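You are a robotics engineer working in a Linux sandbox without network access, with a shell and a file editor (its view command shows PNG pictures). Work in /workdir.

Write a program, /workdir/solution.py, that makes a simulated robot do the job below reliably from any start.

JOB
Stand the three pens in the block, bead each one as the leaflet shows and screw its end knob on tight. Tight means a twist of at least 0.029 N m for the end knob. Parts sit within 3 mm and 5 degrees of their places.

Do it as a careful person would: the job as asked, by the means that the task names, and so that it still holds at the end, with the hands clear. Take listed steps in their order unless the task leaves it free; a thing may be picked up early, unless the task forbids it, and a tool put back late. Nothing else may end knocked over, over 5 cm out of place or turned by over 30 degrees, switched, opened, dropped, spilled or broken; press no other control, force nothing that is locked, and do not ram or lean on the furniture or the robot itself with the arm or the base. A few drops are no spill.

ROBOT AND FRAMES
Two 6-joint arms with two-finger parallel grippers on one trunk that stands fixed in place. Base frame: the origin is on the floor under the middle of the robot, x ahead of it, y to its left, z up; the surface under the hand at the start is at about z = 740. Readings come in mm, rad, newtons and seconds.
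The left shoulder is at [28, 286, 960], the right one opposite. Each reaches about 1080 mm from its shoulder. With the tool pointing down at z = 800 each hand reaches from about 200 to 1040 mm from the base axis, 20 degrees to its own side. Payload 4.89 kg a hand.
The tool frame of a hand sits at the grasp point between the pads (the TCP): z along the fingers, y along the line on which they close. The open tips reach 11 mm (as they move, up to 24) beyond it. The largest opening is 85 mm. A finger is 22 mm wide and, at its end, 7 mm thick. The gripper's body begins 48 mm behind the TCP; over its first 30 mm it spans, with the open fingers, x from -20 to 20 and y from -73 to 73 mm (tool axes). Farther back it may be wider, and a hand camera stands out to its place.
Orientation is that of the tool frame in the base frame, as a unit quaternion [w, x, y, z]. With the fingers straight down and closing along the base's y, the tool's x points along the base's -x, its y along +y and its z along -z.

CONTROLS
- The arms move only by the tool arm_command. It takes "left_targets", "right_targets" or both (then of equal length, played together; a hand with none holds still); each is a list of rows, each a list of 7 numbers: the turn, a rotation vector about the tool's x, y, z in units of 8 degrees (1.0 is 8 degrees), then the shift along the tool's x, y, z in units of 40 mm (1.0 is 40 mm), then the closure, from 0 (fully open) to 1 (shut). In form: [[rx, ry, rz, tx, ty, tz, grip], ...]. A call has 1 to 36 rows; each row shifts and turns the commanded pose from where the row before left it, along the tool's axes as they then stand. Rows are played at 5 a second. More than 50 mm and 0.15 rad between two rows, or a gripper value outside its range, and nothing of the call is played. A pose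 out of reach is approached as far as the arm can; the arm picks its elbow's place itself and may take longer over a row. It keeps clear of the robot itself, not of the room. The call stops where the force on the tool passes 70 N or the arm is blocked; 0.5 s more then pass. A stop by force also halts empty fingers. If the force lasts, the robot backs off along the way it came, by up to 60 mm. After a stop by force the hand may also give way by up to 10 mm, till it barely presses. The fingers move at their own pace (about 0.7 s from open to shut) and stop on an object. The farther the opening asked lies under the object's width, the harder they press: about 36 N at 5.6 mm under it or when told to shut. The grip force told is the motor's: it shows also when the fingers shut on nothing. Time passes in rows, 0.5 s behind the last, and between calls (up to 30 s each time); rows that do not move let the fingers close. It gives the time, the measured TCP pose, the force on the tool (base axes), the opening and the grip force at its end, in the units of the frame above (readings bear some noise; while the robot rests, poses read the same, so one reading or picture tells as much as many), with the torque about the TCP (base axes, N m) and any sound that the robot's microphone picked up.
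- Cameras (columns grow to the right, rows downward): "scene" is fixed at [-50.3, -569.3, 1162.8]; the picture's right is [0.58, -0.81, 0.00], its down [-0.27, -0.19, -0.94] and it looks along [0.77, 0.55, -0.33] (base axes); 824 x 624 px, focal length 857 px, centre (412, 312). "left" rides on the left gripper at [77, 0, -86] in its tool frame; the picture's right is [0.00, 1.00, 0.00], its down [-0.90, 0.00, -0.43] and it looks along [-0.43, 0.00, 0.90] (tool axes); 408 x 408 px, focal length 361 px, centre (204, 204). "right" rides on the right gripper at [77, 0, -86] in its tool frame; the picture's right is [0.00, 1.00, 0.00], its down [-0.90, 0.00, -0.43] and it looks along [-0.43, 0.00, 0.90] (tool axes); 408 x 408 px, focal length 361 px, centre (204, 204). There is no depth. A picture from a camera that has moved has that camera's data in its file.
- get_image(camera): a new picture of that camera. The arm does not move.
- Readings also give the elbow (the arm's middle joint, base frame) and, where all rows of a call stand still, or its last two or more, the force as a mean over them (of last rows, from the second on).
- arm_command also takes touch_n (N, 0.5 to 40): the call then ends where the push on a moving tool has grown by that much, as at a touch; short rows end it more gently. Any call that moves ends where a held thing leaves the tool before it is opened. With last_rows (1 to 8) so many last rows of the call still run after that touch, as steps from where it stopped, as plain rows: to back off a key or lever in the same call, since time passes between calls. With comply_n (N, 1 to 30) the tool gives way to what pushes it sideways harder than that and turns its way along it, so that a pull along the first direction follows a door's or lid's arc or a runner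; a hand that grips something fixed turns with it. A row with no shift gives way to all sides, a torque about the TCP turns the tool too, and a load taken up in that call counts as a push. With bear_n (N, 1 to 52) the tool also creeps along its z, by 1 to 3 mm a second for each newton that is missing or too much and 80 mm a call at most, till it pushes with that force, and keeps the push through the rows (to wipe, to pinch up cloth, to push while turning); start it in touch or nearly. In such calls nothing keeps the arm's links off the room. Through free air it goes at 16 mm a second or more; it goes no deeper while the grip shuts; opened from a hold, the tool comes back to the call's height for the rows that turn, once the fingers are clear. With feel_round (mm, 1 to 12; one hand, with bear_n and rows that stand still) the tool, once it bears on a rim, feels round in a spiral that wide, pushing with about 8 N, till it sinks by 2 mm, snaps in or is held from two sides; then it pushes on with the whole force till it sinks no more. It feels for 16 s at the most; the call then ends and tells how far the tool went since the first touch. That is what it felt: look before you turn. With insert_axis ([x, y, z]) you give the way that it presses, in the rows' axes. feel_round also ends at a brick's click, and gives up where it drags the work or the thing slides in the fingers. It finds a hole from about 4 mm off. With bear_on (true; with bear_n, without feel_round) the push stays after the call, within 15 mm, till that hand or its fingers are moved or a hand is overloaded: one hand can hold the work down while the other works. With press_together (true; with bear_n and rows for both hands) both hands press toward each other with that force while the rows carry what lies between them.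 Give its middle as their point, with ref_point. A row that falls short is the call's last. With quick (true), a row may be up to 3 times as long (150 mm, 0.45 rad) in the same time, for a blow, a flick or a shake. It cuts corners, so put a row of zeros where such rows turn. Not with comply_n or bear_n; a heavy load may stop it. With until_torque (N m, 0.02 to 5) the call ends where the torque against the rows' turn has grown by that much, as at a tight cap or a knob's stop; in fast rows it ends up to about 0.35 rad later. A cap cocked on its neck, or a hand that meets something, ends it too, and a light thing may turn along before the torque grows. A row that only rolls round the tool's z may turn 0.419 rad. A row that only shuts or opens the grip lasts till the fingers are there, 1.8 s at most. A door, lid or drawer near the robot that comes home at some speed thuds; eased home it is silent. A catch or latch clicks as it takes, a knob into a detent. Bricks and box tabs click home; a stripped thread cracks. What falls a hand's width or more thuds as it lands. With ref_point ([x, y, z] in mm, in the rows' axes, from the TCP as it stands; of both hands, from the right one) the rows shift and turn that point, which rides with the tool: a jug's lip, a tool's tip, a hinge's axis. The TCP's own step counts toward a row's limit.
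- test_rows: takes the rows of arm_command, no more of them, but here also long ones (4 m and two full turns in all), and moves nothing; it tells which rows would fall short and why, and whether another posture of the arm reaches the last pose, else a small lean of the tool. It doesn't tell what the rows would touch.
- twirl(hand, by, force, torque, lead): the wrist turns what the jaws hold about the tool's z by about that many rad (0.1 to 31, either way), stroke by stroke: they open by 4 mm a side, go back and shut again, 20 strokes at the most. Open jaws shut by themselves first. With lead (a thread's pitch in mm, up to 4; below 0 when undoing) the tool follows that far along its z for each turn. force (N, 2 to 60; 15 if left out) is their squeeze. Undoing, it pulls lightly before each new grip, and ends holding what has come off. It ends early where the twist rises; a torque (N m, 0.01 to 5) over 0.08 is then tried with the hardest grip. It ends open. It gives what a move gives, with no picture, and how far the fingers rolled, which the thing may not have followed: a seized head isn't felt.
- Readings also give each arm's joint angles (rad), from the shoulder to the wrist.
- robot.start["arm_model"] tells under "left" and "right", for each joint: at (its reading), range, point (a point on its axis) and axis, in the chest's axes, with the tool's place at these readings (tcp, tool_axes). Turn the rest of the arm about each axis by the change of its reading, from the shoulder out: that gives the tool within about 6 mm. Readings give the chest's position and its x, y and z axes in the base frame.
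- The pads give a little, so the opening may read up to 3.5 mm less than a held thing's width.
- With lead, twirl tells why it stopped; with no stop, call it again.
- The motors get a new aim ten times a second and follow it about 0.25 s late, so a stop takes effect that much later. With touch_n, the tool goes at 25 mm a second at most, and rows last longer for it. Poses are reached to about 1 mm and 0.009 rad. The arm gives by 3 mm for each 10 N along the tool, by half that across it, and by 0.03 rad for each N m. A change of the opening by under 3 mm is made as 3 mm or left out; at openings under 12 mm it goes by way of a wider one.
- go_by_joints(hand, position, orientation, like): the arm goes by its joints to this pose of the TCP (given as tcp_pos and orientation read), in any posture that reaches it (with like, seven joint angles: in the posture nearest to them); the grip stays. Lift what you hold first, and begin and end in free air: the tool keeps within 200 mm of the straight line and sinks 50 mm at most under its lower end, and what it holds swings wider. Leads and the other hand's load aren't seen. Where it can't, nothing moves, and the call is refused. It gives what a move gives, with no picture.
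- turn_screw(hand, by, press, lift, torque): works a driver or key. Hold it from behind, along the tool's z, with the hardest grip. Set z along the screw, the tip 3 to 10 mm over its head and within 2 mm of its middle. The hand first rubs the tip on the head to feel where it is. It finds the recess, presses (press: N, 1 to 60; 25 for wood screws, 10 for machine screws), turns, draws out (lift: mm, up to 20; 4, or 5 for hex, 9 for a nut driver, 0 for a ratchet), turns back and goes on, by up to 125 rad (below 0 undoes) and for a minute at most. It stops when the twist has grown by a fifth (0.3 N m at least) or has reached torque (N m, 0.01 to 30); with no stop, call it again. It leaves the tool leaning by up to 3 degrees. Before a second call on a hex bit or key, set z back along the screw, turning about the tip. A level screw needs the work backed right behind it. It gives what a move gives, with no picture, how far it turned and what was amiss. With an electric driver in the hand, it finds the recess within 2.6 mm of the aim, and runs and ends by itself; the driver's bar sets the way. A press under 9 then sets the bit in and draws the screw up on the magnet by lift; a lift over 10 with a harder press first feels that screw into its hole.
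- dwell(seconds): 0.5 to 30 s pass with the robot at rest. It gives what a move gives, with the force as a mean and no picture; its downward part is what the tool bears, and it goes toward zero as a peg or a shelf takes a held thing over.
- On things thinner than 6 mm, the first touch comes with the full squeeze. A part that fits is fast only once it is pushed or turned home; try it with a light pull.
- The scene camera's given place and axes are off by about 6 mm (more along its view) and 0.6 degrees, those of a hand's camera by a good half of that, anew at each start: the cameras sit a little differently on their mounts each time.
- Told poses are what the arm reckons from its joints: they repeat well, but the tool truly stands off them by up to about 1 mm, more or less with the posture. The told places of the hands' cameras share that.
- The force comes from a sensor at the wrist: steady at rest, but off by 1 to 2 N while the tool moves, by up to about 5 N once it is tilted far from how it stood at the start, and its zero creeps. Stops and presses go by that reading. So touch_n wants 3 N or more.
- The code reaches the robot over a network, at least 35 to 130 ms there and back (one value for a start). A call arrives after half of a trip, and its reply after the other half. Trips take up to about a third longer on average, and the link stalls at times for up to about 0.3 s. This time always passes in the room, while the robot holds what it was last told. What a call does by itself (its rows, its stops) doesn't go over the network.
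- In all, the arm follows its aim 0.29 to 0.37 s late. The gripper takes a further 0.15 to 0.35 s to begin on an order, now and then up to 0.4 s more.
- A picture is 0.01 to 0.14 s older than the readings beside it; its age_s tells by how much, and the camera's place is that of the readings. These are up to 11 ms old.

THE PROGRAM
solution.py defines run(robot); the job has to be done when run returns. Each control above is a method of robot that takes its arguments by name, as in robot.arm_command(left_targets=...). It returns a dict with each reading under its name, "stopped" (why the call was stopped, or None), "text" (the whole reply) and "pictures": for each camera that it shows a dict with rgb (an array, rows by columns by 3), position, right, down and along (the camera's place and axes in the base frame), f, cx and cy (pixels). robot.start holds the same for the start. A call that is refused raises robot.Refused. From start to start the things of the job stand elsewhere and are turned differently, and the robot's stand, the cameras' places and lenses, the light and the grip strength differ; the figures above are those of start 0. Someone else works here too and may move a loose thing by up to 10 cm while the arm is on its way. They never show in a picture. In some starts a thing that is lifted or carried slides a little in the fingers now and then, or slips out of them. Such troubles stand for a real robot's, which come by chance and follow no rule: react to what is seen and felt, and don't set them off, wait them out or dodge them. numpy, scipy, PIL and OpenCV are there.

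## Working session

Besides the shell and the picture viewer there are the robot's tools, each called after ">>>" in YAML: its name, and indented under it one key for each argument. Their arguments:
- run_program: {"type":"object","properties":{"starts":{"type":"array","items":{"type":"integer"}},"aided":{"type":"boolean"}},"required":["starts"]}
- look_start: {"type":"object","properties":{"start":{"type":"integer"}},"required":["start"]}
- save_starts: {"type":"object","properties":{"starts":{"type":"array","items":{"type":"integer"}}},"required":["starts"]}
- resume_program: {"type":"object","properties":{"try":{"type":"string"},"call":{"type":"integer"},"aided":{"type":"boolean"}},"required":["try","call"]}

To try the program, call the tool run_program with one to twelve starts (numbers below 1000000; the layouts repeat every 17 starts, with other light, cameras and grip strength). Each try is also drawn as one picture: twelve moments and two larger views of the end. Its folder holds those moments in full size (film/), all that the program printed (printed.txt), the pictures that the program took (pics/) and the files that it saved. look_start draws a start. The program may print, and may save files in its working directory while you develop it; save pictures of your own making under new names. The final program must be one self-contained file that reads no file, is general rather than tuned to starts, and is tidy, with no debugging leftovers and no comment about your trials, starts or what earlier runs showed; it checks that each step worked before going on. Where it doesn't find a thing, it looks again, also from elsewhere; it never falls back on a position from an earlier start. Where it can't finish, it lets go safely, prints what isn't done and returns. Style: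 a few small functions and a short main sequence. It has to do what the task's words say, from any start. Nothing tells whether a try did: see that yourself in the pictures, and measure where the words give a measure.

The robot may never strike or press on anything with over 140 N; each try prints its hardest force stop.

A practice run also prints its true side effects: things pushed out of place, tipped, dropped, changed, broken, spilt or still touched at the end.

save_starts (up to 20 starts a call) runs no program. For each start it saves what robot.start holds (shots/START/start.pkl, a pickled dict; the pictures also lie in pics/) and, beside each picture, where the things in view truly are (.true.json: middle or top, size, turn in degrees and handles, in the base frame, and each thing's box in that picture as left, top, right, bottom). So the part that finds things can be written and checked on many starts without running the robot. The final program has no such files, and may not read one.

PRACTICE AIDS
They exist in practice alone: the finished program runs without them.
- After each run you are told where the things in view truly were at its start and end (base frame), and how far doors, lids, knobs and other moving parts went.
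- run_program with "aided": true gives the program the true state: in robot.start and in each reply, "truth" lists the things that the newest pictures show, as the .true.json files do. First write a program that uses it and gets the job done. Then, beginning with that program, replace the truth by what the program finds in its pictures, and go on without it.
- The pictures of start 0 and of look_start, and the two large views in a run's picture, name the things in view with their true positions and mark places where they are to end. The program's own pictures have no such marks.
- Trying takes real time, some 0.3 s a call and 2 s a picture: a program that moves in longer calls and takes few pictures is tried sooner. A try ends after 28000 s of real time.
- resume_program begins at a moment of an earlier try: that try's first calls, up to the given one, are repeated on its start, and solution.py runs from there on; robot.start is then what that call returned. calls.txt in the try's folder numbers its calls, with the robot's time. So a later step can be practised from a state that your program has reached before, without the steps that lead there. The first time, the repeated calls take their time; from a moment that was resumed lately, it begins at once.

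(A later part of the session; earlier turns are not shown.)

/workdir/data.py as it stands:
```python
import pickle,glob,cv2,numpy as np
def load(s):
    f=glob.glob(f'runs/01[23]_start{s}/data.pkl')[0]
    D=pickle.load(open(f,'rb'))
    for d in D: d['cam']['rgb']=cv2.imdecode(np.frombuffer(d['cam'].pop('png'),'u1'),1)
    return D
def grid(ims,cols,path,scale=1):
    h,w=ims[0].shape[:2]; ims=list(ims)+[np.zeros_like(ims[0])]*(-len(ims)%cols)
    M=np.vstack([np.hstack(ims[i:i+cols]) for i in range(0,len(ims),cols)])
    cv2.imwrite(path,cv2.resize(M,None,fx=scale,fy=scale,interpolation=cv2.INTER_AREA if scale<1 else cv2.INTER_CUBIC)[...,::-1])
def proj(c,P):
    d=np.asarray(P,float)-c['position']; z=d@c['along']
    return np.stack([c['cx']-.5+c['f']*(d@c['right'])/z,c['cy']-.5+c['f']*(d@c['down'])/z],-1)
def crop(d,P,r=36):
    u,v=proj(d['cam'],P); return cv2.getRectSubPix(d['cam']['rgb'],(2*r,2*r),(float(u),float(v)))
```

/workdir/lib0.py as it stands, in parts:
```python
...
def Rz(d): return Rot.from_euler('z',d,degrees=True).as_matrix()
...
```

View /workdir/v/a.png

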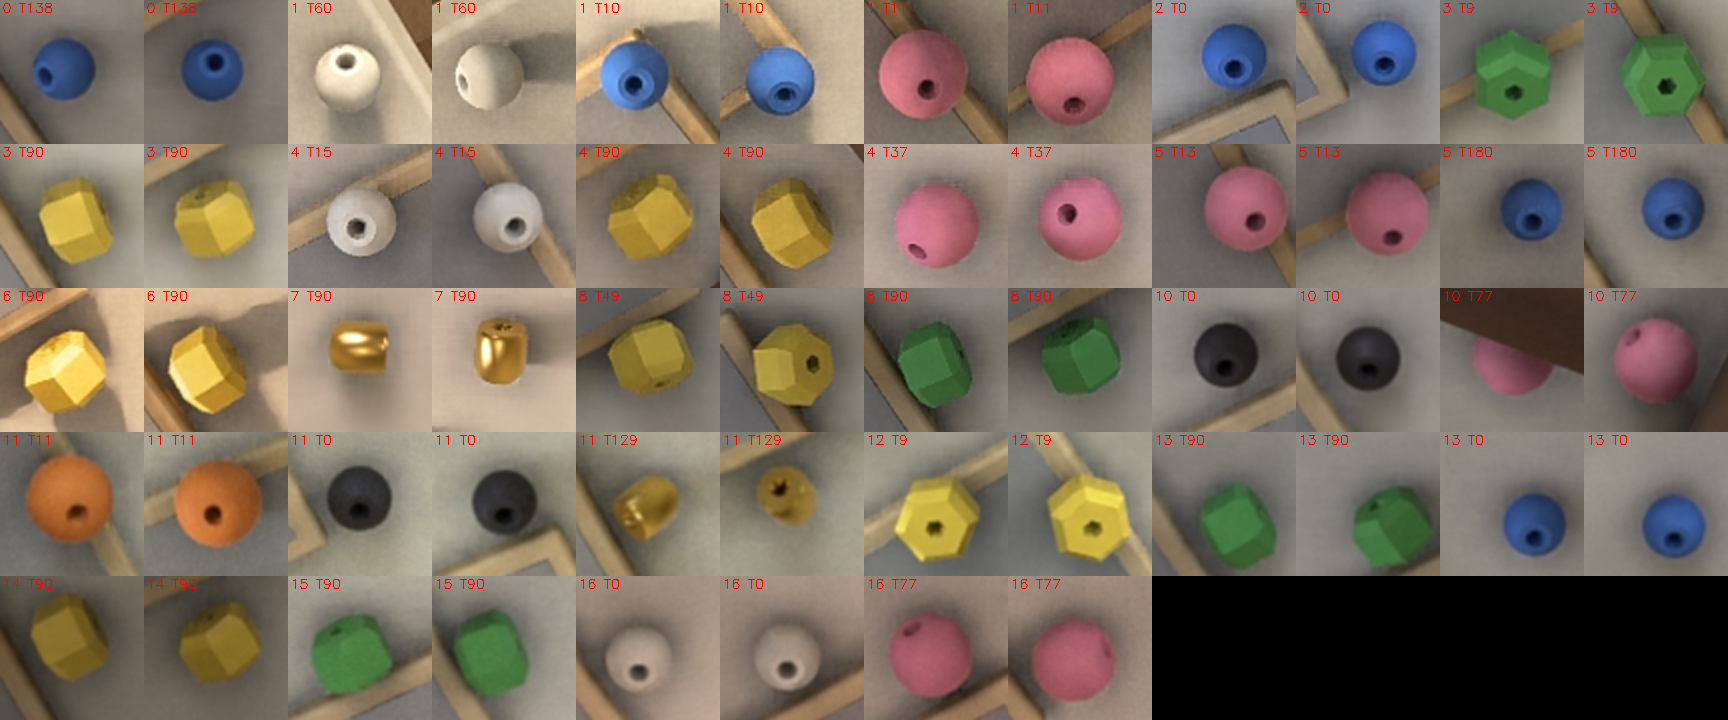

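```bash
cd /workdir; cat > cal.py <<'E'
import numpy as np,cv2,sys
from data import *
from lib0 import *
from scipy.optimize import least_squares
from scipy.ndimage import map_coordinates
class View:
    def __init__(s,pic,fix=np.zeros(8)):
        ax=np.array([pic['right'],pic['down'],pic['along']]); s.axes=Rot.from_rotvec(fix[:3]/100).as_matrix()@ax
        s.place=pic['position']+fix[3:6]@ax; s.f=pic['f']*(1+fix[6]/100); s.k=fix[7]/100; s.pic=pic
    def project(s,P):
        q=(P-s.place)@s.axes.T; n=q[...,:2]/q[...,2:]
        return 203.5+s.f*n*(1+s.k*(n*n).sum(-1,keepdims=True))
def hole(v,P):
    g=cv2.GaussianBlur(v.pic['rgb'][...,0].astype('f'),(0,0),.6)
    a=np.linspace(0,2*np.pi,32,endpoint=False); D=np.c_[np.cos(a),np.sin(a),0*a]
    def smp(Q):
        uv=v.project(Q); return map_coordinates(g,[uv[...,1],uv[...,0]],order=1)
    o=np.stack(np.meshgrid(np.arange(-9,9.1,.5),np.arange(-9,9.1,.5),[0]),-1).reshape(-1,3)
    sc=np.log(smp(P+o[:,None]+7*D)+5).mean(1)-np.log(smp(P+o[:,None]+4*D)+5).mean(1)
    P=P+o[sc.argmax()]
    if sc.max()<.5: return None
    for it in range(2):
        r=np.arange(3.5,7.6,.1); p=smp(P+D[:,None]*r[:,None])
        w=np.maximum(np.diff(p,axis=1),0)**2; e=(w*(r[1:]-.05)).sum(1)/(w.sum(1)+1e-9)
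        x=least_squares(lambda x:D[:,:2]@x[:2]+x[2]-e,[0,0,5.5],loss='soft_l1',f_scale=.1).x
        P=P+[x[0],x[1],0]
    uv=v.project(P)
    if uv.min()<15 or uv.max()>393 or (uv[1]>240 and abs(uv[0]-204)>100): return None
    return uv,x[2]
def tips(d):
    g=d['cam']['rgb'].astype('f').sum(2); return g
if __name__=='__main__':
  out={}
  for s in range(17):
    D=load(s); blk=[t for d in D for t in d['truth'] if t['name']=='pen block'][0]
    def holes(x): return x[:3]+np.outer([-1,0,1],Rz(x[3])@[60,0,0])
    x0=np.array([*blk['centre'][:2],787,blk['yaw']])
    for h in('left','right'):
        obs=[]
        for d in D:
            if d['hand']==h and d['tag']=='calib':
                for k,P in enumerate(holes(x0)):
                    o=hole(View(d['cam']),P)
                    if o: obs.append((d['cam'],k,*o))
        res=[]
        for n in(6,8):
            def f(x):
                fix=np.r_[x[4:],np.zeros(8-n)]
                return np.concatenate([View(c,fix).project(holes(x)[k])-uv for c,k,uv,r in obs])
            r=least_squares(f,np.r_[x0,np.zeros(n)],loss='soft_l1',f_scale=.3); res.append(r)
        a,b=res; out[s,h]=(a.x,b.x)
        print(s,h[0],len(obs),'rms %.2f %.2f'%(a.fun.std(),b.fun.std()),'blk',np.round(a.x[:4]-x0,1),'rot',np.round(a.x[4:7]*.573,2),'t',np.round(a.x[7:],1),'| f,k',np.round(b.x[10:],1),'dz %.1f r %.2f'%(b.x[2]-787,np.mean([o[3] for o in obs])))
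  pickle.dump(out,open('cal.pkl','wb'))
E
python3 cal.py
```

```text
0 l 27 rms 0.25 0.22 blk [ 0.3 -0.1 -0.4 -0.2] rot [ 0.18 -0.12 -0.13] t [-0.4 -0.2 11. ] | f,k [ 1.  -8.8] dz -0.3 r 5.63
0 r 27 rms 0.25 0.22 blk [-0.4  0.2  0.6 -0.2] rot [ 0.22 -0.07  0.34] t [ 1.5 -0.6 -0.2] | f,k [ 1.7 -7.7] dz 0.5 r 5.29
1 l 24 rms 0.19 0.14 blk [ 0.5  1.5 -0.   0.3] rot [-0.25  0.26 -0.08] t [ 1.4  0.2 18.5] | f,k [ 1.8 -6.9] dz -0.1 r 5.79
1 r 24 rms 0.30 0.26 blk [-0.8  1.   0.2  0.4] rot [-0.32  0.17 -0.06] t [ 4.  -0.6 12.1] | f,k [  1.7 -13.3] dz 0.1 r 5.68
2 l 27 rms 0.23 0.18 blk [-0.1 -0.1 -0.3 -0.2] rot [-0.42 -0.11  0.18] t [-1.9  2.2  1.6] | f,k [ 2.5 -5.2] dz -0.4 r 5.38
2 r 27 rms 0.31 0.29 blk [-0.6 -0.9  0.4 -0.2] rot [-0.19 -0.01  0.12] t [-3.6  4.   8.7] | f,k [2.6 6.9] dz 0.2 r 5.58
3 l 24 rms 0.21 0.16 blk [-1.  -0.1 -0.8 -0.1] rot [-0.09 -0.08 -0.37] t [-1.6  0.7  9.6] | f,k [ 2.3 -3.3] dz -0.8 r 5.61
3 r 6 rms 0.03 0.01 blk [-0.5  0.4  5.   0.6] rot [-0.19 -0.33  0.21] t [-1.9  3.4 -0.2] | f,k [ 0.9 -4. ] dz 0.9 r 5.39
4 l 27 rms 0.22 0.12 blk [-0.6 -0.9 -0.2 -0. ] rot [ 0.12  0.11 -0.05] t [-1.1 -3.5 12.7] | f,k [ 2.4 -9.2] dz -0.2 r 5.50
4 r 27 rms 0.24 0.17 blk [ 0.5 -1.2  1.7  0.2] rot [-0.02  0.11 -0.08] t [-0.9 -0.5 10.5] | f,k [  2.3 -10.1] dz 1.7 r 5.69
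5 l 27 rms 0.32 0.31 blk [ 0.2 -1.  -0.7  0.3] rot [0.01 0.01 0.4 ] t [2.  0.2 9.8] | f,k [ 1.2 -6.7] dz -0.7 r 5.62
5 r 24 rms 0.32 0.32 blk [ 0.1  0.4 -0.1 -0.1] rot [-0.17 -0.19 -0.36] t [-4.6  1.4  3.1] | f,k [ 1.2 -5. ] dz -0.0 r 5.30
6 l 27 rms 0.25 0.21 blk [ 0.1  1.2 -0.4  0.4] rot [-0.04  0.03  0.05] t [-1.6 -1.1  7.6] | f,k [ 2.  -5.8] dz -0.4 r 5.27
6 r 27 rms 0.32 0.30 blk [-0.1  0.5  1.7  0. ] rot [-0.15 -0.01 -0.41] t [ 2.1 -1.7  2.6] | f,k [ 1.5 -6.5] dz 1.7 r 5.44
7 l 27 rms 0.21 0.14 blk [-1.2 -1.6 -1.2 -0.4] rot [-0.06  0.02 -0.03] t [ 0.3 -2.4 11. ] | f,k [  1.8 -11.6] dz -1.2 r 5.49
7 r 24 rms 0.24 0.19 blk [-0.3 -1.5  0.8 -0.2] rot [ 0.01 -0.31  0.36] t [-1.1  2.7 12.1] | f,k [ 2.1 -3.3] dz 0.7 r 5.56
8 l 27 rms 0.33 0.28 blk [-0.3 -0.1 -0.4  0.2] rot [ 0.19 -0.05 -0.23] t [1.5 1.6 5.6] | f,k [3.2 1.9] dz -0.6 r 5.44
8 r 27 rms 0.27 0.22 blk [ 0.3 -1.3  0.6  0.4] rot [0.12 0.42 0.32] t [-0.1 -0.2  1.3] | f,k [ 2.5 -4.1] dz 0.5 r 5.42
9 l 27 rms 0.23 0.20 blk [-1.6 -0.7 -1.1 -0.6] rot [0.15 0.15 0.03] t [ 0.5 -0.6 12. ] | f,k [  1.4 -11.1] dz -1.0 r 5.55
9 r 27 rms 0.24 0.21 blk [-0.1 -1.4  1.  -0.4] rot [0.26 0.   0.01] t [ 1.3 -0.   4.5] | f,k [ 1.9 -5.8] dz 0.9 r 5.35
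10 l 27 rms 0.26 0.21 blk [ 0.7 -0.7  0.   0.3] rot [ 0.38 -0.1   0.59] t [ 0.3 -1.7  1.8] | f,k [ 2.5 -5.4] dz -0.0 r 5.36
10 r 27 rms 0.28 0.20 blk [0.1 0.6 0.6 0.3] rot [-0.33  0.35 -0.02] t [1.5 2.1 9.1] | f,k [3.3 6.5] dz 0.4 r 5.44
11 l 24 rms 0.22 0.20 blk [ 0.3 -0.3 -0.9  0.5] rot [0.23 0.24 0.11] t [ 0.7 -2.3  6.5] | f,k [  1.2 -12.3] dz -1.0 r 5.36
11 r 27 rms 0.25 0.17 blk [ 1.1 -0.1  1.   0.6] rot [-0.06  0.16 -0.05] t [-0.1  1.6 10.1] | f,k [ 2.7 -4.5] dz 0.9 r 5.44
12 l 27 rms 0.22 0.15 blk [ 0.   0.7 -0.3 -0.6] rot [-0.04  0.37  0.03] t [ 1.4 -1.1 11.9] | f,k [2.6 0.8] dz -0.4 r 5.65
12 r 27 rms 0.28 0.23 blk [-0.5  0.   0.5 -0.5] rot [0.38 0.25 0.05] t [-0.6 -5.   3.9] | f,k [ 2.8 -2.3] dz 0.4 r 5.35
13 l 27 rms 0.25 0.23 blk [ 0.1 -1.7 -0.8 -0.5] rot [0.32 0.29 0.31] t [1.4 1.9 6.3] | f,k [ 1.9 -1.6] dz -0.9 r 5.34
13 r 26 rms 0.19 0.12 blk [ 0.9 -0.8  1.5 -0.4] rot [-0.13  0.22  0.09] t [-4.1 -3.4  3.4] | f,k [ 2.6 -2.1] dz 1.4 r 5.37
14 l 27 rms 0.21 0.15 blk [ 0.7  0.8 -0.1  0.1] rot [-0.56 -0.01 -0.22] t [-1.8  5.1 10. ] | f,k [ 2.4 -1. ] dz -0.2 r 5.61
14 r 24 rms 0.21 0.20 blk [-1.4  0.8  0.4  0.2] rot [-0.03  0.48 -0.4 ] t [2.1 1.6 4.6] | f,k [ 1.4 -2.6] dz 0.3 r 5.27
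15 l 26 rms 0.31 0.28 blk [ 0.6 -0.8  0.1 -0.5] rot [-0.11  0.06 -0.1 ] t [0.1 1.7 8.3] | f,k [ 2.5 -2.9] dz 0.1 r 5.60
15 r 24 rms 0.23 0.18 blk [ 0.5 -0.5  0.4 -0.6] rot [ 0.05 -0.16 -0.18] t [ 1.6 -1.1  5.9] | f,k [2.3 5.2] dz 0.4 r 5.31
16 l 24 rms 0.23 0.21 blk [ 0.8 -0.7 -0.2  0.5] rot [-0.06 -0.13 -0.03] t [-2.4 -1.9 12.1] | f,k [ 1.4 -6.7] dz -0.2 r 5.47
16 r 27 rms 0.26 0.22 blk [0.4 0.8 0.7 0.5] rot [-0.09 -0.32  0.19] t [ 1.2 -1.3  8.5] | f,k [  1.  -16.9] dz 0.7 r 5.43
```

```bash
cd /workdir && ls && cat lib0.py && cat kin.py && cat data.py && cat cal.py
```

```text
cal.pkl
cal.py
data.py
g.py
kin.py
lib0.py
m.py
mont.py
pics
runs
shots
solution.py
start0
tr.py
v
import numpy as np, pickle, cv2, time
from scipy.spatial.transform import Rotation as Rot
UP=np.array([0,0,1.])
def unit(v): v=np.array(v,float); return v/np.linalg.norm(v)
def pose(r,h):
    q=r[h+'_orientation']; return np.array(r[h+'_tcp_pos'],float),Rot.from_quat([q[1],q[2],q[3],q[0]]).as_matrix()
DOWN=np.diag([-1.,1,-1])
def Rz(d): return Rot.from_euler('z',d,degrees=True).as_matrix()
def Ry(d): return Rot.from_euler('y',d,degrees=True).as_matrix()
def Rx(d): return Rot.from_euler('x',d,degrees=True).as_matrix()
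def att(head,tilt=0): return Rz(head)@Ry(-tilt)@DOWN
class B:
    def __init__(s,robot):
        s.robot=robot; s.r=robot.start if 'clock' in robot.start else robot.dwell(seconds=0.5); s.n=0
        s.g={h:(1. if s.r[h+'_grasp_force']>5 else max(0,1-s.r[h+'_finger_gap']/85)) for h in('left','right')}
        s.c={h:pose(s.r,h) for h in s.g}; s.k={h:1 for h in s.g}
    def rows(s,h,p,R,step=40):
        p0,R0=s.c[h]
        rv=Rot.from_matrix(R0.T@R).as_rotvec(); d=np.array(p)-p0
        n=int(max(1,np.ceil(np.linalg.norm(d)/step),np.ceil(np.linalg.norm(rv)/0.14)))
        out=[]
        for i in range(n):
            Ri=R0@Rot.from_rotvec(rv*i/n).as_matrix()
            out.append([*(rv/n/np.radians(8)),*(Ri.T@d/n/40),s.g[h]])
        return [[float(x) for x in r] for r in out]
    def rep(s,h,tag=''):
        r=s.r; print(tag,h[0],'t',r['clock'],r[h+'_tcp_pos'],'F',r[h+'_ft_force'],'T',r[h+'_ft_torque'],'gap',r[h+'_finger_gap'],r[h+'_grasp_force'],[l[:230] for l in r['text'].split('\n') if not l.startswith(('left','right','clock','chest','stopped in row'))],'STOP' if r['stopped'] else '')
    def sync(s,h): s.c[h]=pose(s.r,h); s.k[h]=1
    def move(s,h,p,R=None,step=40,gap=None,v=True,**kw):
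        if R is None: R=s.c[h][1]
        p=np.array(p,float)
        if gap is not None: s.g[h]=1-gap/85
        rows=s.rows(h,p,R,step)
        for i in range(0,len(rows),36):
            s.r=s.robot.arm_command(**{h+'_targets':rows[i:i+36]},**kw)
            if s.r['stopped']: break
        p1,R1=pose(s.r,h)
        e=p1-p
        if s.r['stopped'] or np.linalg.norm(e)>3 or 'bear_n' in kw or 'comply_n' in kw: s.sync(h)
        else:
            s.k[h]+=1; k=max(1/s.k[h],.15)
            s.c[h]=(p+k*e,R@Rot.from_rotvec(k*Rot.from_matrix(R.T@R1).as_rotvec()).as_matrix())
        if v or s.r['stopped'] or np.linalg.norm(e)>3: s.rep(h,f'e{np.round(e,1)}')
        return s.r
    def by(s,h,d,**kw): return s.move(h,s.c[h][0]+np.array(d),**kw)
    def grip(s,h,gap):
        s.g[h]=1-gap/85
        s.r=s.robot.arm_command(**{h+'_targets':[[0,0,0,0,0,0,s.g[h]]]})
        s.rep(h,'grip')
    def shot(s,c,name=None):
        r=s.robot.get_image(camera=c)
        s.n+=1
        pickle.dump((r,s.r),open(f'{name or s.n}.pkl','wb'))
        s.truth=r.get('truth')
        return r
    def tr(s,name,near=None,d=40):
        for t in s.truth or []:
            if name in t['name'] and (near is None or np.hypot(t['centre'][0]-near[0],t['centre'][1]-near[1])<d): print('   ',t['name'],t['centre'],t['yaw'],t['tilt'],t['foot_top_z'],{k:v for k,v in t.items() if k not in('name','centre','yaw','tilt','foot_top_z','box','size')})
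import numpy as np
from scipy.spatial.transform import Rotation as Rot
from lib0 import att,UP,unit,Rz
SIDE={'left':1,'right':-1}
def skeleton(hand,p,R):
    s=SIDE[hand]; base=np.array([60,420*s,960.]); x,y,z=R.T
    w=p-242*z; d=w-base
    phi=np.arctan2(d[1],d[0])+s*np.arcsin(min(1,134/np.hypot(d[0],d[1])))
    r=np.array([np.cos(phi),np.sin(phi),0]); a=np.cross(UP,r)
    n=unit(np.cross(z,a)); j5=w-100*n; j4=j5+127*s*a
    u,v=(j4-base)@r,j4[2]-base[2]; L=np.hypot(u,v)
    roll=np.degrees(np.arctan2(-y@n,-x@n))
    c=np.clip((425**2+L*L-392**2)/(850*L),-1,1); e=np.arctan2(v,u)+np.arccos(c)
    el=base+425*(np.cos(e)*r+np.sin(e)*UP)-7*s*a
    segs=[(base-138*s*a,el-131*s*a,58),(el-150*s*a,el+5*s*a,65),(el,j4,45),(j4+15*s*a,j5,48),(j5-20*n,w,48),(w-20*z,p-105*z,42),
      (p-65*z+48*y,p-65*z-48*y,24),(p-30*z+28*y,p-30*z-28*y,20),(p-100*z-42*x,p-100*z+82*x,24),(p-10*z,p+8*z,16)]
    S=np.vstack([np.c_[np.linspace(A,Bb,int(np.linalg.norm(A-Bb)/(.6*rad))+2),np.full(int(np.linalg.norm(A-Bb)/(.6*rad))+2,rad)] for A,Bb,rad in segs])
    return S,L,roll,z@a,el
def dist(A,B): return (np.linalg.norm(A[:,None,:3]-B[None,:,:3],axis=2)-A[:,3:4]-B[None,:,3]).min()
def dd(A,B): return min(dist(A[A[:,3]>30],B),dist(A,B[B[:,3]>30]))
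if __name__=='__main__':
    import json
    print(skeleton('left',np.array([653,42.1,881.8]),att(-90,45))[1:], '291,385.1,1315.2 q7 -1.407')
    print(skeleton('right',np.array([652.5,-17.6,902.4]),att(-72.6))[1:], '283.9, -313.8, 1306 q7 1.682')
    for st in range(17):
        th=[t for c in ['scene','left','right'] for t in json.load(open(f'shots/{st}/pics/000_{c}.true.json'))['things']]
        b=[t for t in th if t['name']=='pen block'][0]; c=np.array(b['centre']); ax=Rz(b['yaw'])@[1,0,0]
        out=[]
        for k in(-1,0,1):
            h=c+60*k*ax; h[2]=787; best={}
            for wk,hp in(('left','right'),('right','left')):
                L=skeleton(wk,h+UP*135,att(0))[1]
                opts=[]
                for hd in [b['yaw']+s*90+d for s in(1,-1) for d in(-15,0,15)]:
                    hd=(hd+180)%360-180; R=att(hd,55); H=skeleton(hp,h+20*UP-17*R[:,2],R)
                    if H[1]>805 or abs(H[2])>165 or abs(hd)>125: continue
                    opts.append((round(min(dd(H[0],skeleton(wk,h+115*UP,att(a))[0]) for a in range(0,360,30))),hd))
                best[wk]=(round(L),)+(max(opts) if opts else())
            out.append(' '.join(f'{w[0]}{v}' for w,v in best.items() if v[0]<812 and len(v)>1).replace(' ','').replace('.0',''))
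        print(st,out)
import pickle,glob,cv2,numpy as np
def load(s):
    f=glob.glob(f'runs/01[23]_start{s}/data.pkl')[0]
    D=pickle.load(open(f,'rb'))
    for d in D: d['cam']['rgb']=cv2.imdecode(np.frombuffer(d['cam'].pop('png'),'u1'),1)
    return D
def grid(ims,cols,path,scale=1):
    h,w=ims[0].shape[:2]; ims=list(ims)+[np.zeros_like(ims[0])]*(-len(ims)%cols)
    M=np.vstack([np.hstack(ims[i:i+cols]) for i in range(0,len(ims),cols)])
    cv2.imwrite(path,cv2.resize(M,None,fx=scale,fy=scale,interpolation=cv2.INTER_AREA if scale<1 else cv2.INTER_CUBIC)[...,::-1])
def proj(c,P):
    d=np.asarray(P,float)-c['position']; z=d@c['along']
    return np.stack([c['cx']-.5+c['f']*(d@c['right'])/z,c['cy']-.5+c['f']*(d@c['down'])/z],-1)
def crop(d,P,r=36):
    u,v=proj(d['cam'],P); return cv2.getRectSubPix(d['cam']['rgb'],(2*r,2*r),(float(u),float(v)))
import numpy as np,cv2,sys
from data import *
from lib0 import *
from scipy.optimize import least_squares
from scipy.ndimage import map_coordinates
class View:
    def __init__(s,pic,fix=np.zeros(8)):
        ax=np.array([pic['right'],pic['down'],pic['along']]); s.axes=Rot.from_rotvec(fix[:3]/100).as_matrix()@ax
        s.place=pic['position']+fix[3:6]@ax; s.f=pic['f']*(1+fix[6]/100); s.k=fix[7]/100; s.pic=pic
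    def project(s,P):
        q=(P-s.place)@s.axes.T; n=q[...,:2]/q[...,2:]
        return 203.5+s.f*n*(1+s.k*(n*n).sum(-1,keepdims=True))
def hole(v,P):
    g=cv2.GaussianBlur(v.pic['rgb'][...,0].astype('f'),(0,0),.6)
    a=np.linspace(0,2*np.pi,32,endpoint=False); D=np.c_[np.cos(a),np.sin(a),0*a]
    def smp(Q):
        uv=v.project(Q); return map_coordinates(g,[uv[...,1],uv[...,0]],order=1)
    o=np.stack(np.meshgrid(np.arange(-9,9.1,.5),np.arange(-9,9.1,.5),[0]),-1).reshape(-1,3)
    sc=np.log(smp(P+o[:,None]+7*D)+5).mean(1)-np.log(smp(P+o[:,None]+4*D)+5).mean(1)
    P=P+o[sc.argmax()]
    if sc.max()<.5: return None
    for it in range(2):
        r=np.arange(3.5,7.6,.1); p=smp(P+D[:,None]*r[:,None])
        w=np.maximum(np.diff(p,axis=1),0)**2; e=(w*(r[1:]-.05)).sum(1)/(w.sum(1)+1e-9)
        x=least_squares(lambda x:D[:,:2]@x[:2]+x[2]-e,[0,0,5.5],loss='soft_l1',f_scale=.1).x
        P=P+[x[0],x[1],0]
    uv=v.project(P)
    if uv.min()<15 or uv.max()>393 or (uv[1]>240 and abs(uv[0]-204)>100): return None
    return uv,x[2]
def tips(d):
    g=d['cam']['rgb'].astype('f').sum(2); return g
if __name__=='__main__':
  out={}
  for s in range(17):
    D=load(s); blk=[t for d in D for t in d['truth'] if t['name']=='pen block'][0]
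    def holes(x): return x[:3]+np.outer([-1,0,1],Rz(x[3])@[60,0,0])
    x0=np.array([*blk['centre'][:2],787,blk['yaw']])
    for h in('left','right'):
        obs=[]
        for d in D:
            if d['hand']==h and d['tag']=='calib':
                for k,P in enumerate(holes(x0)):
                    o=hole(View(d['cam']),P)
                    if o: obs.append((d['cam'],k,*o))
        res=[]
        for n in(6,8):
            def f(x):
                fix=np.r_[x[4:],np.zeros(8-n)]
                return np.concatenate([View(c,fix).project(holes(x)[k])-uv for c,k,uv,r in obs])
            r=least_squares(f,np.r_[x0,np.zeros(n)],loss='soft_l1',f_scale=.3); res.append(r)
        a,b=res; out[s,h]=(a.x,b.x)
        print(s,h[0],len(obs),'rms %.2f %.2f'%(a.fun.std(),b.fun.std()),'blk',np.round(a.x[:4]-x0,1),'rot',np.round(a.x[4:7]*.573,2),'t',np.round(a.x[7:],1),'| f,k',np.round(b.x[10:],1),'dz %.1f r %.2f'%(b.x[2]-787,np.mean([o[3] for o in obs])))
  pickle.dump(out,open('cal.pkl','wb'))
```

```bash
cd /workdir && cat solution.py && cat tr.py && python tr.py | head -80; ls runs
```

```text
import numpy as np, pickle, cv2, time
from scipy.spatial.transform import Rotation as Rot
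UP=np.array([0,0,1.])
def unit(v): v=np.array(v,float); return v/np.linalg.norm(v)
def pose(r,h):
    q=r[h+'_orientation']; return np.array(r[h+'_tcp_pos'],float),Rot.from_quat([q[1],q[2],q[3],q[0]]).as_matrix()
DOWN=np.diag([-1.,1,-1])
def Rz(d): return Rot.from_euler('z',d,degrees=True).as_matrix()
def Ry(d): return Rot.from_euler('y',d,degrees=True).as_matrix()
def Rx(d): return Rot.from_euler('x',d,degrees=True).as_matrix()
def att(head,tilt=0): return Rz(head)@Ry(-tilt)@DOWN
class B:
    def __init__(s,robot):
        s.robot=robot; s.r=robot.start if 'clock' in robot.start else robot.dwell(seconds=0.5); s.n=0
        s.g={h:(1. if s.r[h+'_grasp_force']>5 else max(0,1-s.r[h+'_finger_gap']/85)) for h in('left','right')}
        s.c={h:pose(s.r,h) for h in s.g}; s.k={h:1 for h in s.g}
    def rows(s,h,p,R,step=40):
        p0,R0=s.c[h]
        rv=Rot.from_matrix(R0.T@R).as_rotvec(); d=np.array(p)-p0
        n=int(max(1,np.ceil(np.linalg.norm(d)/step),np.ceil(np.linalg.norm(rv)/0.14)))
        out=[]
        for i in range(n):
            Ri=R0@Rot.from_rotvec(rv*i/n).as_matrix()
            out.append([*(rv/n/np.radians(8)),*(Ri.T@d/n/40),s.g[h]])
        return [[float(x) for x in r] for r in out]
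    def rep(s,h,tag=''):
        r=s.r; print(tag,h[0],'t',r['clock'],r[h+'_tcp_pos'],'F',r[h+'_ft_force'],'T',r[h+'_ft_torque'],'gap',r[h+'_finger_gap'],r[h+'_grasp_force'],[l[:230] for l in r['text'].split('\n') if not l.startswith(('left','right','clock','chest','stopped in row'))],'STOP' if r['stopped'] else '')
    def sync(s,h): s.c[h]=pose(s.r,h); s.k[h]=1
    def move(s,h,p,R=None,step=40,gap=None,v=True,**kw):
        if R is None: R=s.c[h][1]
        p=np.array(p,float)
        if gap is not None: s.g[h]=1-gap/85
        rows=s.rows(h,p,R,step)
        for i in range(0,len(rows),36):
            s.r=s.robot.arm_command(**{h+'_targets':rows[i:i+36]},**kw)
            if s.r['stopped']: break
        p1,R1=pose(s.r,h)
        e=p1-p
        if s.r['stopped'] or np.linalg.norm(e)>3 or 'bear_n' in kw or 'comply_n' in kw: s.sync(h)
        else:
            s.k[h]+=1; k=max(1/s.k[h],.15)
            s.c[h]=(p+k*e,R@Rot.from_rotvec(k*Rot.from_matrix(R.T@R1).as_rotvec()).as_matrix())
        if v or s.r['stopped'] or np.linalg.norm(e)>3: s.rep(h,f'e{np.round(e,1)}')
        return s.r
    def by(s,h,d,**kw): return s.move(h,s.c[h][0]+np.array(d),**kw)
    def grip(s,h,gap):
        s.g[h]=1-gap/85
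        s.r=s.robot.arm_command(**{h+'_targets':[[0,0,0,0,0,0,s.g[h]]]})
        s.rep(h,'grip')
    def shot(s,c,name=None):
        r=s.robot.get_image(camera=c)
        s.n+=1
        pickle.dump((r,s.r),open(f'{name or s.n}.pkl','wb'))
        s.truth=r.get('truth')
        return r
    def tr(s,name,near=None,d=40):
        for t in s.truth or []:
            if name in t['name'] and (near is None or np.hypot(t['centre'][0]-near[0],t['centre'][1]-near[1])<d): print('   ',t['name'],t['centre'],t['yaw'],t['tilt'],t['foot_top_z'],{k:v for k,v in t.items() if k not in('name','centre','yaw','tilt','foot_top_z','box','size')})
SIDE={'left':1,'right':-1}
def skeleton(hand,p,R):
    s=SIDE[hand]; base=np.array([60,420*s,960.]); x,y,z=R.T
    w=p-242*z; d=w-base
    phi=np.arctan2(d[1],d[0])+s*np.arcsin(min(1,134/np.hypot(d[0],d[1])))
    r=np.array([np.cos(phi),np.sin(phi),0]); a=np.cross(UP,r)
    n=unit(np.cross(z,a)); j5=w-100*n; j4=j5+127*s*a
    u,v=(j4-base)@r,j4[2]-base[2]; L=np.hypot(u,v)
    roll=np.degrees(np.arctan2(-y@n,-x@n))
    c=np.clip((425**2+L*L-392**2)/(850*L),-1,1); e=np.arctan2(v,u)+np.arccos(c)
    el=base+425*(np.cos(e)*r+np.sin(e)*UP)-7*s*a
    segs=[(base-138*s*a,el-131*s*a,58),(el-150*s*a,el+5*s*a,65),(el,j4,45),(j4+15*s*a,j5,48),(j5-20*n,w,48),(w-20*z,p-105*z,42),
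      (p-65*z+48*y,p-65*z-48*y,24),(p-30*z+28*y,p-30*z-28*y,20),(p-100*z-42*x,p-100*z+82*x,24),(p-10*z,p+8*z,16)]
    S=np.vstack([np.c_[np.linspace(A,Bb,int(np.linalg.norm(A-Bb)/(.6*rad))+2),np.full(int(np.linalg.norm(A-Bb)/(.6*rad))+2,rad)] for A,Bb,rad in segs])
    return S,L,roll,z@a,el
def dist(A,B): return (np.linalg.norm(A[:,None,:3]-B[None,:,:3],axis=2)-A[:,3:4]-B[None,:,3]).min()
def run(robot):
    b=B(robot); out=[]; T={}
    def shot(h,tag):
        r=robot.get_image(camera=h); c=dict(r['pictures'][h]); c['png']=cv2.imencode('.png',c.pop('rgb'))[1].tobytes()
        out.append(dict(tag=tag,hand=h,cam=c,truth=r['truth'],read={k:v for k,v in b.r.items() if k not in('pictures','truth','text')}))
        for t in r['truth']: T[(t['name'],tuple(t['centre']))]=t
    def go(h,p,R,**k):
        S=skeleton(h,np.array(p,float),R)
        if S[1]>808 or abs(S[2])>165: return False
        b.move(h,p,R,step=48,v=False,**k); return True
    def over(h,c,tag):
        R=att(0,-25); 
        if go(h,np.array(c)-R@[77,0,-86],R): shot(h,tag)
    home={'left':[480,430,1050],'right':[480,-430,1050]}
    go('right',home['right'],att(0))
    for c in([640,260,1150],[640,60,1150]): over('left',c,'over')
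    go('left',home['left'],att(0))
    for c in([590,-80,1150],[590,-260,1150]): over('right',c,'over')
    blk=[t for t in T.values() if t['name']=='pen block'][0]; c=np.array(blk['centre']); c[2]=787
    def look(h,p,hd,tilt,d,tag):
        R=att(hd,tilt); al=R@[-.43,0,.903]
        if go(h,p-al*d-R@[77,0,-86],R): shot(h,tag)
    def calib(h,s):
        for hd,tilt,d in((0,0,230),(60,0,230),(-60,0,230),(110,0,230),(0,25,220),(70,25,220),(-60,-20,210),(0,-20,200),(0,0,330)):
            look(h,c,hd*s,tilt,d,'calib')
    parts=[t for t in T.values() if 'pen' not in t['name']]
    parts.sort(key=lambda t:t['centre'][1])
    for i,t in enumerate(parts):
        for hd in((-30,60) if i%2 else (60,-30)):
            if go('right',[*t['centre'][:2],820],att(hd)): shot('right',('part',t))
    b.by('right',100*UP,v=False)
    calib('right',1)
    go('right',home['right'],att(0))
    calib('left',-1)
    b.by('left',60*UP,v=False)
    pens=sorted([t for t in T.values() if t['name']=='beadable pen'],key=lambda t:t['centre'][1])
    pc=np.array(pens[1]['centre']); hd=pens[1]['yaw']+90
    look('left',pc,hd,-15,260,'pens'); look('left',pc,hd-50,-5,240,'pens')
    look('left',pc,0,30,330,'leaflet')
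    pickle.dump(out,open('data.pkl','wb')); print(len(out),len(T))
import json,pickle,sys
for s in range(17):
    th={}
    for c in ['scene','left','right']:
        for t in json.load(open(f'shots/{s}/pics/000_{c}.true.json'))['things']:
            th[(t['name'],tuple(t['centre']))]=t
    d=pickle.load(open(f'shots/{s}/start.pkl','rb'))
    print('--',s,d['left_tcp_pos'],d['right_tcp_pos'],d['chest position'],[round(x) for x in d['pictures']['scene']['position']])
    print('  '+'; '.join(f"{k[0].split()[0][:3]} {int(k[1][0])},{int(k[1][1])},{int(k[1][2])}"+(f" y{int(t['yaw'])}" if 'pen' in k[0] else '')+(f" T{t['tilt']}" if t['tilt'] and 'beadable' not in k[0] else '') for k,t in sorted(th.items())))
-- 0 [534.0, 170.8, 1062.7] [550.0, -367.9, 1084.9] [-0.1, -0.0, 960.0] [-50, -569, 1163]
  bea 669,214,761 y-95; bea 674,267,761 y-95; bea 679,319,761 y-95; end 460,-163,755; end 461,-283,755; end 461,-223,755; hex 494,-128,755; hex 581,-282,755; hex 651,-120,755; lar 495,-174,757; lar 516,-273,757; lar 581,-222,757; pen 653,-18,763 y166; sma 495,-213,755; sma 567,-90,748 T138; sma 631,-261,755
-- 1 [537.6, 160.0, 1045.3] [547.2, -312.0, 999.3] [-0.1, -0.1, 960.1] [525, 30, 1748]
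  bea 740,168,761 y-99; bea 748,221,761 y-99; bea 757,272,761 y-99; end 625,-215,755; end 630,-275,755; end 635,-335,755; hex 653,-181,755; hex 738,-164,755; hex 755,-324,755; lar 695,-329,757; lar 750,-264,757; lar 778,-150,757 T11; pen 786,7,763 y8; sma 553,-325,748 T60; sma 586,-168,755 T10; sma 690,-270,755
-- 2 [682.9, 253.7, 1045.9] [590.3, -305.6, 1097.4] [0.1, -0.0, 960.0] [150, -711, 1172]
  bea 523,341,761 y-62; bea 548,295,761 y-62; bea 573,248,761 y-62; end 438,-268,755; end 442,-208,755; end 445,-148,755; hex 476,-264,755; hex 558,-275,755; hex 590,-173,755; lar 512,-119,757; lar 522,-279,757; lar 561,-215,757; pen 553,67,763 y40; sma 396,-98,747; sma 502,-212,755; sma 618,-279,755
-- 3 [572.5, 328.0, 1081.0] [664.8, -264.8, 1069.5] [0.0, 0.1, 959.9] [303, -573, 1343]
  bea 751,265,761 y-110; bea 769,314,761 y-110; bea 787,363,761 y-110; end 606,-225,755; end 607,-165,755; end 613,-76,755; hex 680,-55,755 T9; hex 726,-227,755; hex 726,-37,749 T90; lar 578,-65,757; lar 646,-220,757; lar 726,-152,757; pen 833,110,763 y96; sma 647,-105,755; sma 667,-166,755; sma 761,-233,755
-- 4 [613.4, 295.3, 1043.6] [516.4, -217.4, 1032.1] [0.0, -0.1, 960.0] [429, -625, 1334]
  bea 697,237,761 y-92; bea 699,290,761 y-92; bea 701,342,761 y-92; end 559,-229,755; end 559,-169,755; end 559,-109,755; hex 658,-134,755; hex 679,-228,755; hex 718,-38,749 T90; lar 589,3,750 T37; lar 619,-229,757; lar 679,-168,757; pen 669,79,763 y-82; sma 524,-189,755 T15; sma 619,-169,755; sma 707,-92,755
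-- 5 [528.7, 186.3, 1084.9] [533.9, -168.4, 1023.8] [-0.1, 0.1, 960.0] [235, -580, 1164]
  bea 730,347,761 y-80; bea 739,296,761 y-80; bea 749,243,761 y-80; end 562,-219,755; end 565,-159,755; end 567,-99,755; hex 674,-84,755; hex 682,-224,755; hex 757,-22,747 T180; lar 609,-215,757; lar 639,-51,757 T13; lar 685,-164,757; pen 760,93,763 y-128; sma 653,-166,755; sma 700,-23,747 T180; sma 734,-190,755
-- 6 [563.1, 188.5, 1066.3] [657.5, -426.7, 1094.2] [-0.1, 0.0, 960.1] [770, -874, 1149]
  bea 585,170,761 y-98; bea 593,222,761 y-98; bea 600,274,761 y-98; end 487,-271,755; end 487,-211,755; end 488,-331,755; hex 463,-142,749 T90; hex 604,-119,747 T180; hex 608,-330,755; lar 536,-211,757; lar 548,-331,757; lar 607,-270,757; pen 623,9,763 y-58; sma 448,-209,754; sma 547,-271,755; sma 673,-322,755
-- 7 [535.7, 164.6, 1093.1] [557.4, -203.6, 1098.0] [0.1, 0.1, 959.9] [75, -536, 1059]
  bea 715,217,761 y-91; bea 716,270,761 y-91; bea 718,322,761 y-91; end 517,-81,746 T90; end 576,-223,755; end 581,-283,755; hex 646,-153,755; hex 700,-273,755; hex 749,-119,755; lar 640,-278,757; lar 656,-71,749 T180; lar 695,-213,757; pen 758,63,763 y150; sma 598,-119,755; sma 606,-187,755; sma 766,-237,755
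-- 8 [586.8, 100.4, 1062.9] [688.0, -402.5, 1004.5] [-0.1, 0.1, 960.0] [128, -750, 1147]
  bea 622,187,761 y-89; bea 622,239,761 y-89; bea 623,134,761 y-89; end 488,-378,755; end 488,-318,755; end 488,-258,755; hex 467,-196,749 T49; hex 608,-378,755; hex 651,-192,749 T90; lar 555,-222,757; lar 568,-382,757; lar 608,-318,757; pen 614,-48,763 y-15; sma 548,-318,755; sma 590,-230,755; sma 668,-378,755
-- 9 [548.0, 115.9, 1063.8] [473.5, -299.9, 1099.7] [-0.0, 0.1, 960.0] [230, -633, 1422]
  bea 656,232,761 y-68; bea 676,184,761 y-68; bea 696,135,761 y-68; end 507,-362,755; end 513,-302,755; end 518,-243,755; hex 615,-376,755; hex 692,-318,755; hex 699,-220,755; lar 498,-197,757; lar 543,-351,757; lar 632,-313,757; pen 664,-29,763 y180; sma 478,-328,755; sma 551,-231,755; sma 686,-378,755
-- 10 [554.9, 79.2, 1052.8] [590.3, -530.9, 1096.6] [-0.0, 0.1, 960.0] [125, -866, 1182]
  bea 563,94,761 y-121; bea 590,139,761 y-121; bea 617,183,761 y-121; end 436,-367,755; end 437,-307,755; end 438,-247,755; hex 469,-298,755; hex 556,-369,755; hex 607,-271,755; lar 471,-374,757; lar 557,-309,757; lar 598,-150,750 T77; pen 608,-77,763 y37; sma 383,-222,747; sma 471,-199,755; sma 586,-360,755
-- 11 [581.3, 132.3, 1015.1] [527.1, -326.6, 1090.9] [0.0, 0.1, 959.8] [654, 244, 1739]
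  bea 659,79,761 y-109; bea 676,129,761 y-109; bea 693,179,761 y-109; end 583,-366,755; end 588,-306,755; end 627,-181,747 T129; hex 631,-287,755; hex 703,-375,755; hex 771,-233,755; lar 548,-351,757 T11; lar 584,-269,757; lar 712,-255,757; pen 729,-69,763 y35; sma 544,-196,747; sma 654,-334,755; sma 762,-277,755
-- 12 [568.5, 212.3, 1088.3] [574.4, -383.2, 1010.3] [0.2, 0.1, 959.8] [474, -234, 1763]
  bea 691,288,761 y-84; bea 696,236,761 y-84; bea 701,183,761 y-84; end 547,-156,755; end 550,-216,755; end 552,-276,755; hex 477,-244,747; hex 513,-202,755 T9; hex 719,-177,755; lar 595,-112,757; lar 612,-273,757; lar 670,-210,757; pen 683,15,763 y-31; sma 538,-126,755; sma 610,-213,755; sma 659,-253,755
-- 13 [619.5, 209.3, 1027.4] [626.3, -290.7, 1078.0] [0.2, 0.0, 960.1] [178, -1144, 1361]
  bea 576,214,761 y-100; bea 585,267,761 y-100; bea 594,318,761 y-100; end 419,-144,755; end 430,-275,755; end 430,-215,755; hex 375,-238,749 T90; hex 522,-180,755; hex 550,-275,755; lar 464,-137,757; lar 516,-281,757; lar 550,-215,757; pen 589,71,763 y-162; sma 490,-215,755; sma 570,-56,747; sma 605,-284,755
-- 14 [633.3, 330.5, 1091.3] [632.1, -204.2, 1049.8] [-0.1, 0.0, 960.0] [181, -530, 1239]
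  bea 660,283,761 y-92; bea 662,336,761 y-92; bea 664,388,761 y-92; end 469,-162,755; end 474,-103,755; end 491,-17,755; hex 586,-7,755; hex 589,-173,755; hex 647,13,749 T90; lar 529,-168,757; lar 551,-121,757; lar 582,-54,757; pen 665,167,763 y179; sma 510,-113,755; sma 528,-3,755; sma 648,-178,755
-- 15 [587.1, 305.1, 1056.1] [521.0, -205.8, 1071.4] [0.2, 0.1, 959.6] [305, -600, 1386]
  bea 710,250,761 y-94; bea 713,303,761 y-94; bea 717,354,761 y-94; end 537,-214,755; end 539,-154,755; end 542,-94,755; hex 488,-167,749 T90; hex 556,-56,755; hex 657,-219,755; lar 597,-217,757; lar 659,-159,757; lar 697,-64,757; pen 688,89,763 y-113; sma 574,-169,755; sma 629,-75,755; sma 706,-208,755
-- 16 [554.7, 80.5, 1037.4] [604.6, -399.9, 1002.8] [-0.1, -0.0, 960.0] [659, -865, 1238]
  bea 721,285,761 y-54; bea 751,243,761 y-54; bea 783,200,761 y-54; end 627,-210,755; end 629,-322,755; end 630,-270,755; hex 728,-331,755; hex 780,-188,755; hex 784,-322,755; lar 570,-171,749 T77; lar 692,-328,757; lar 750,-266,757; pen 753,-57,763 y-155; sma 578,-308,747; sma 690,-268,755; sma 741,-183,755
002_start0
003_start0
004_start0
005_start0
006_start0
007_start0
008_start0
009_start0
010_start0
011_start0
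012_start0
012_start1
012_start2
012_start3
012_start4
012_start5
012_start6
012_start7
012_start8
013_start10
013_start11
013_start12
013_start13
013_start14
013_start15
013_start16
013_start9
```

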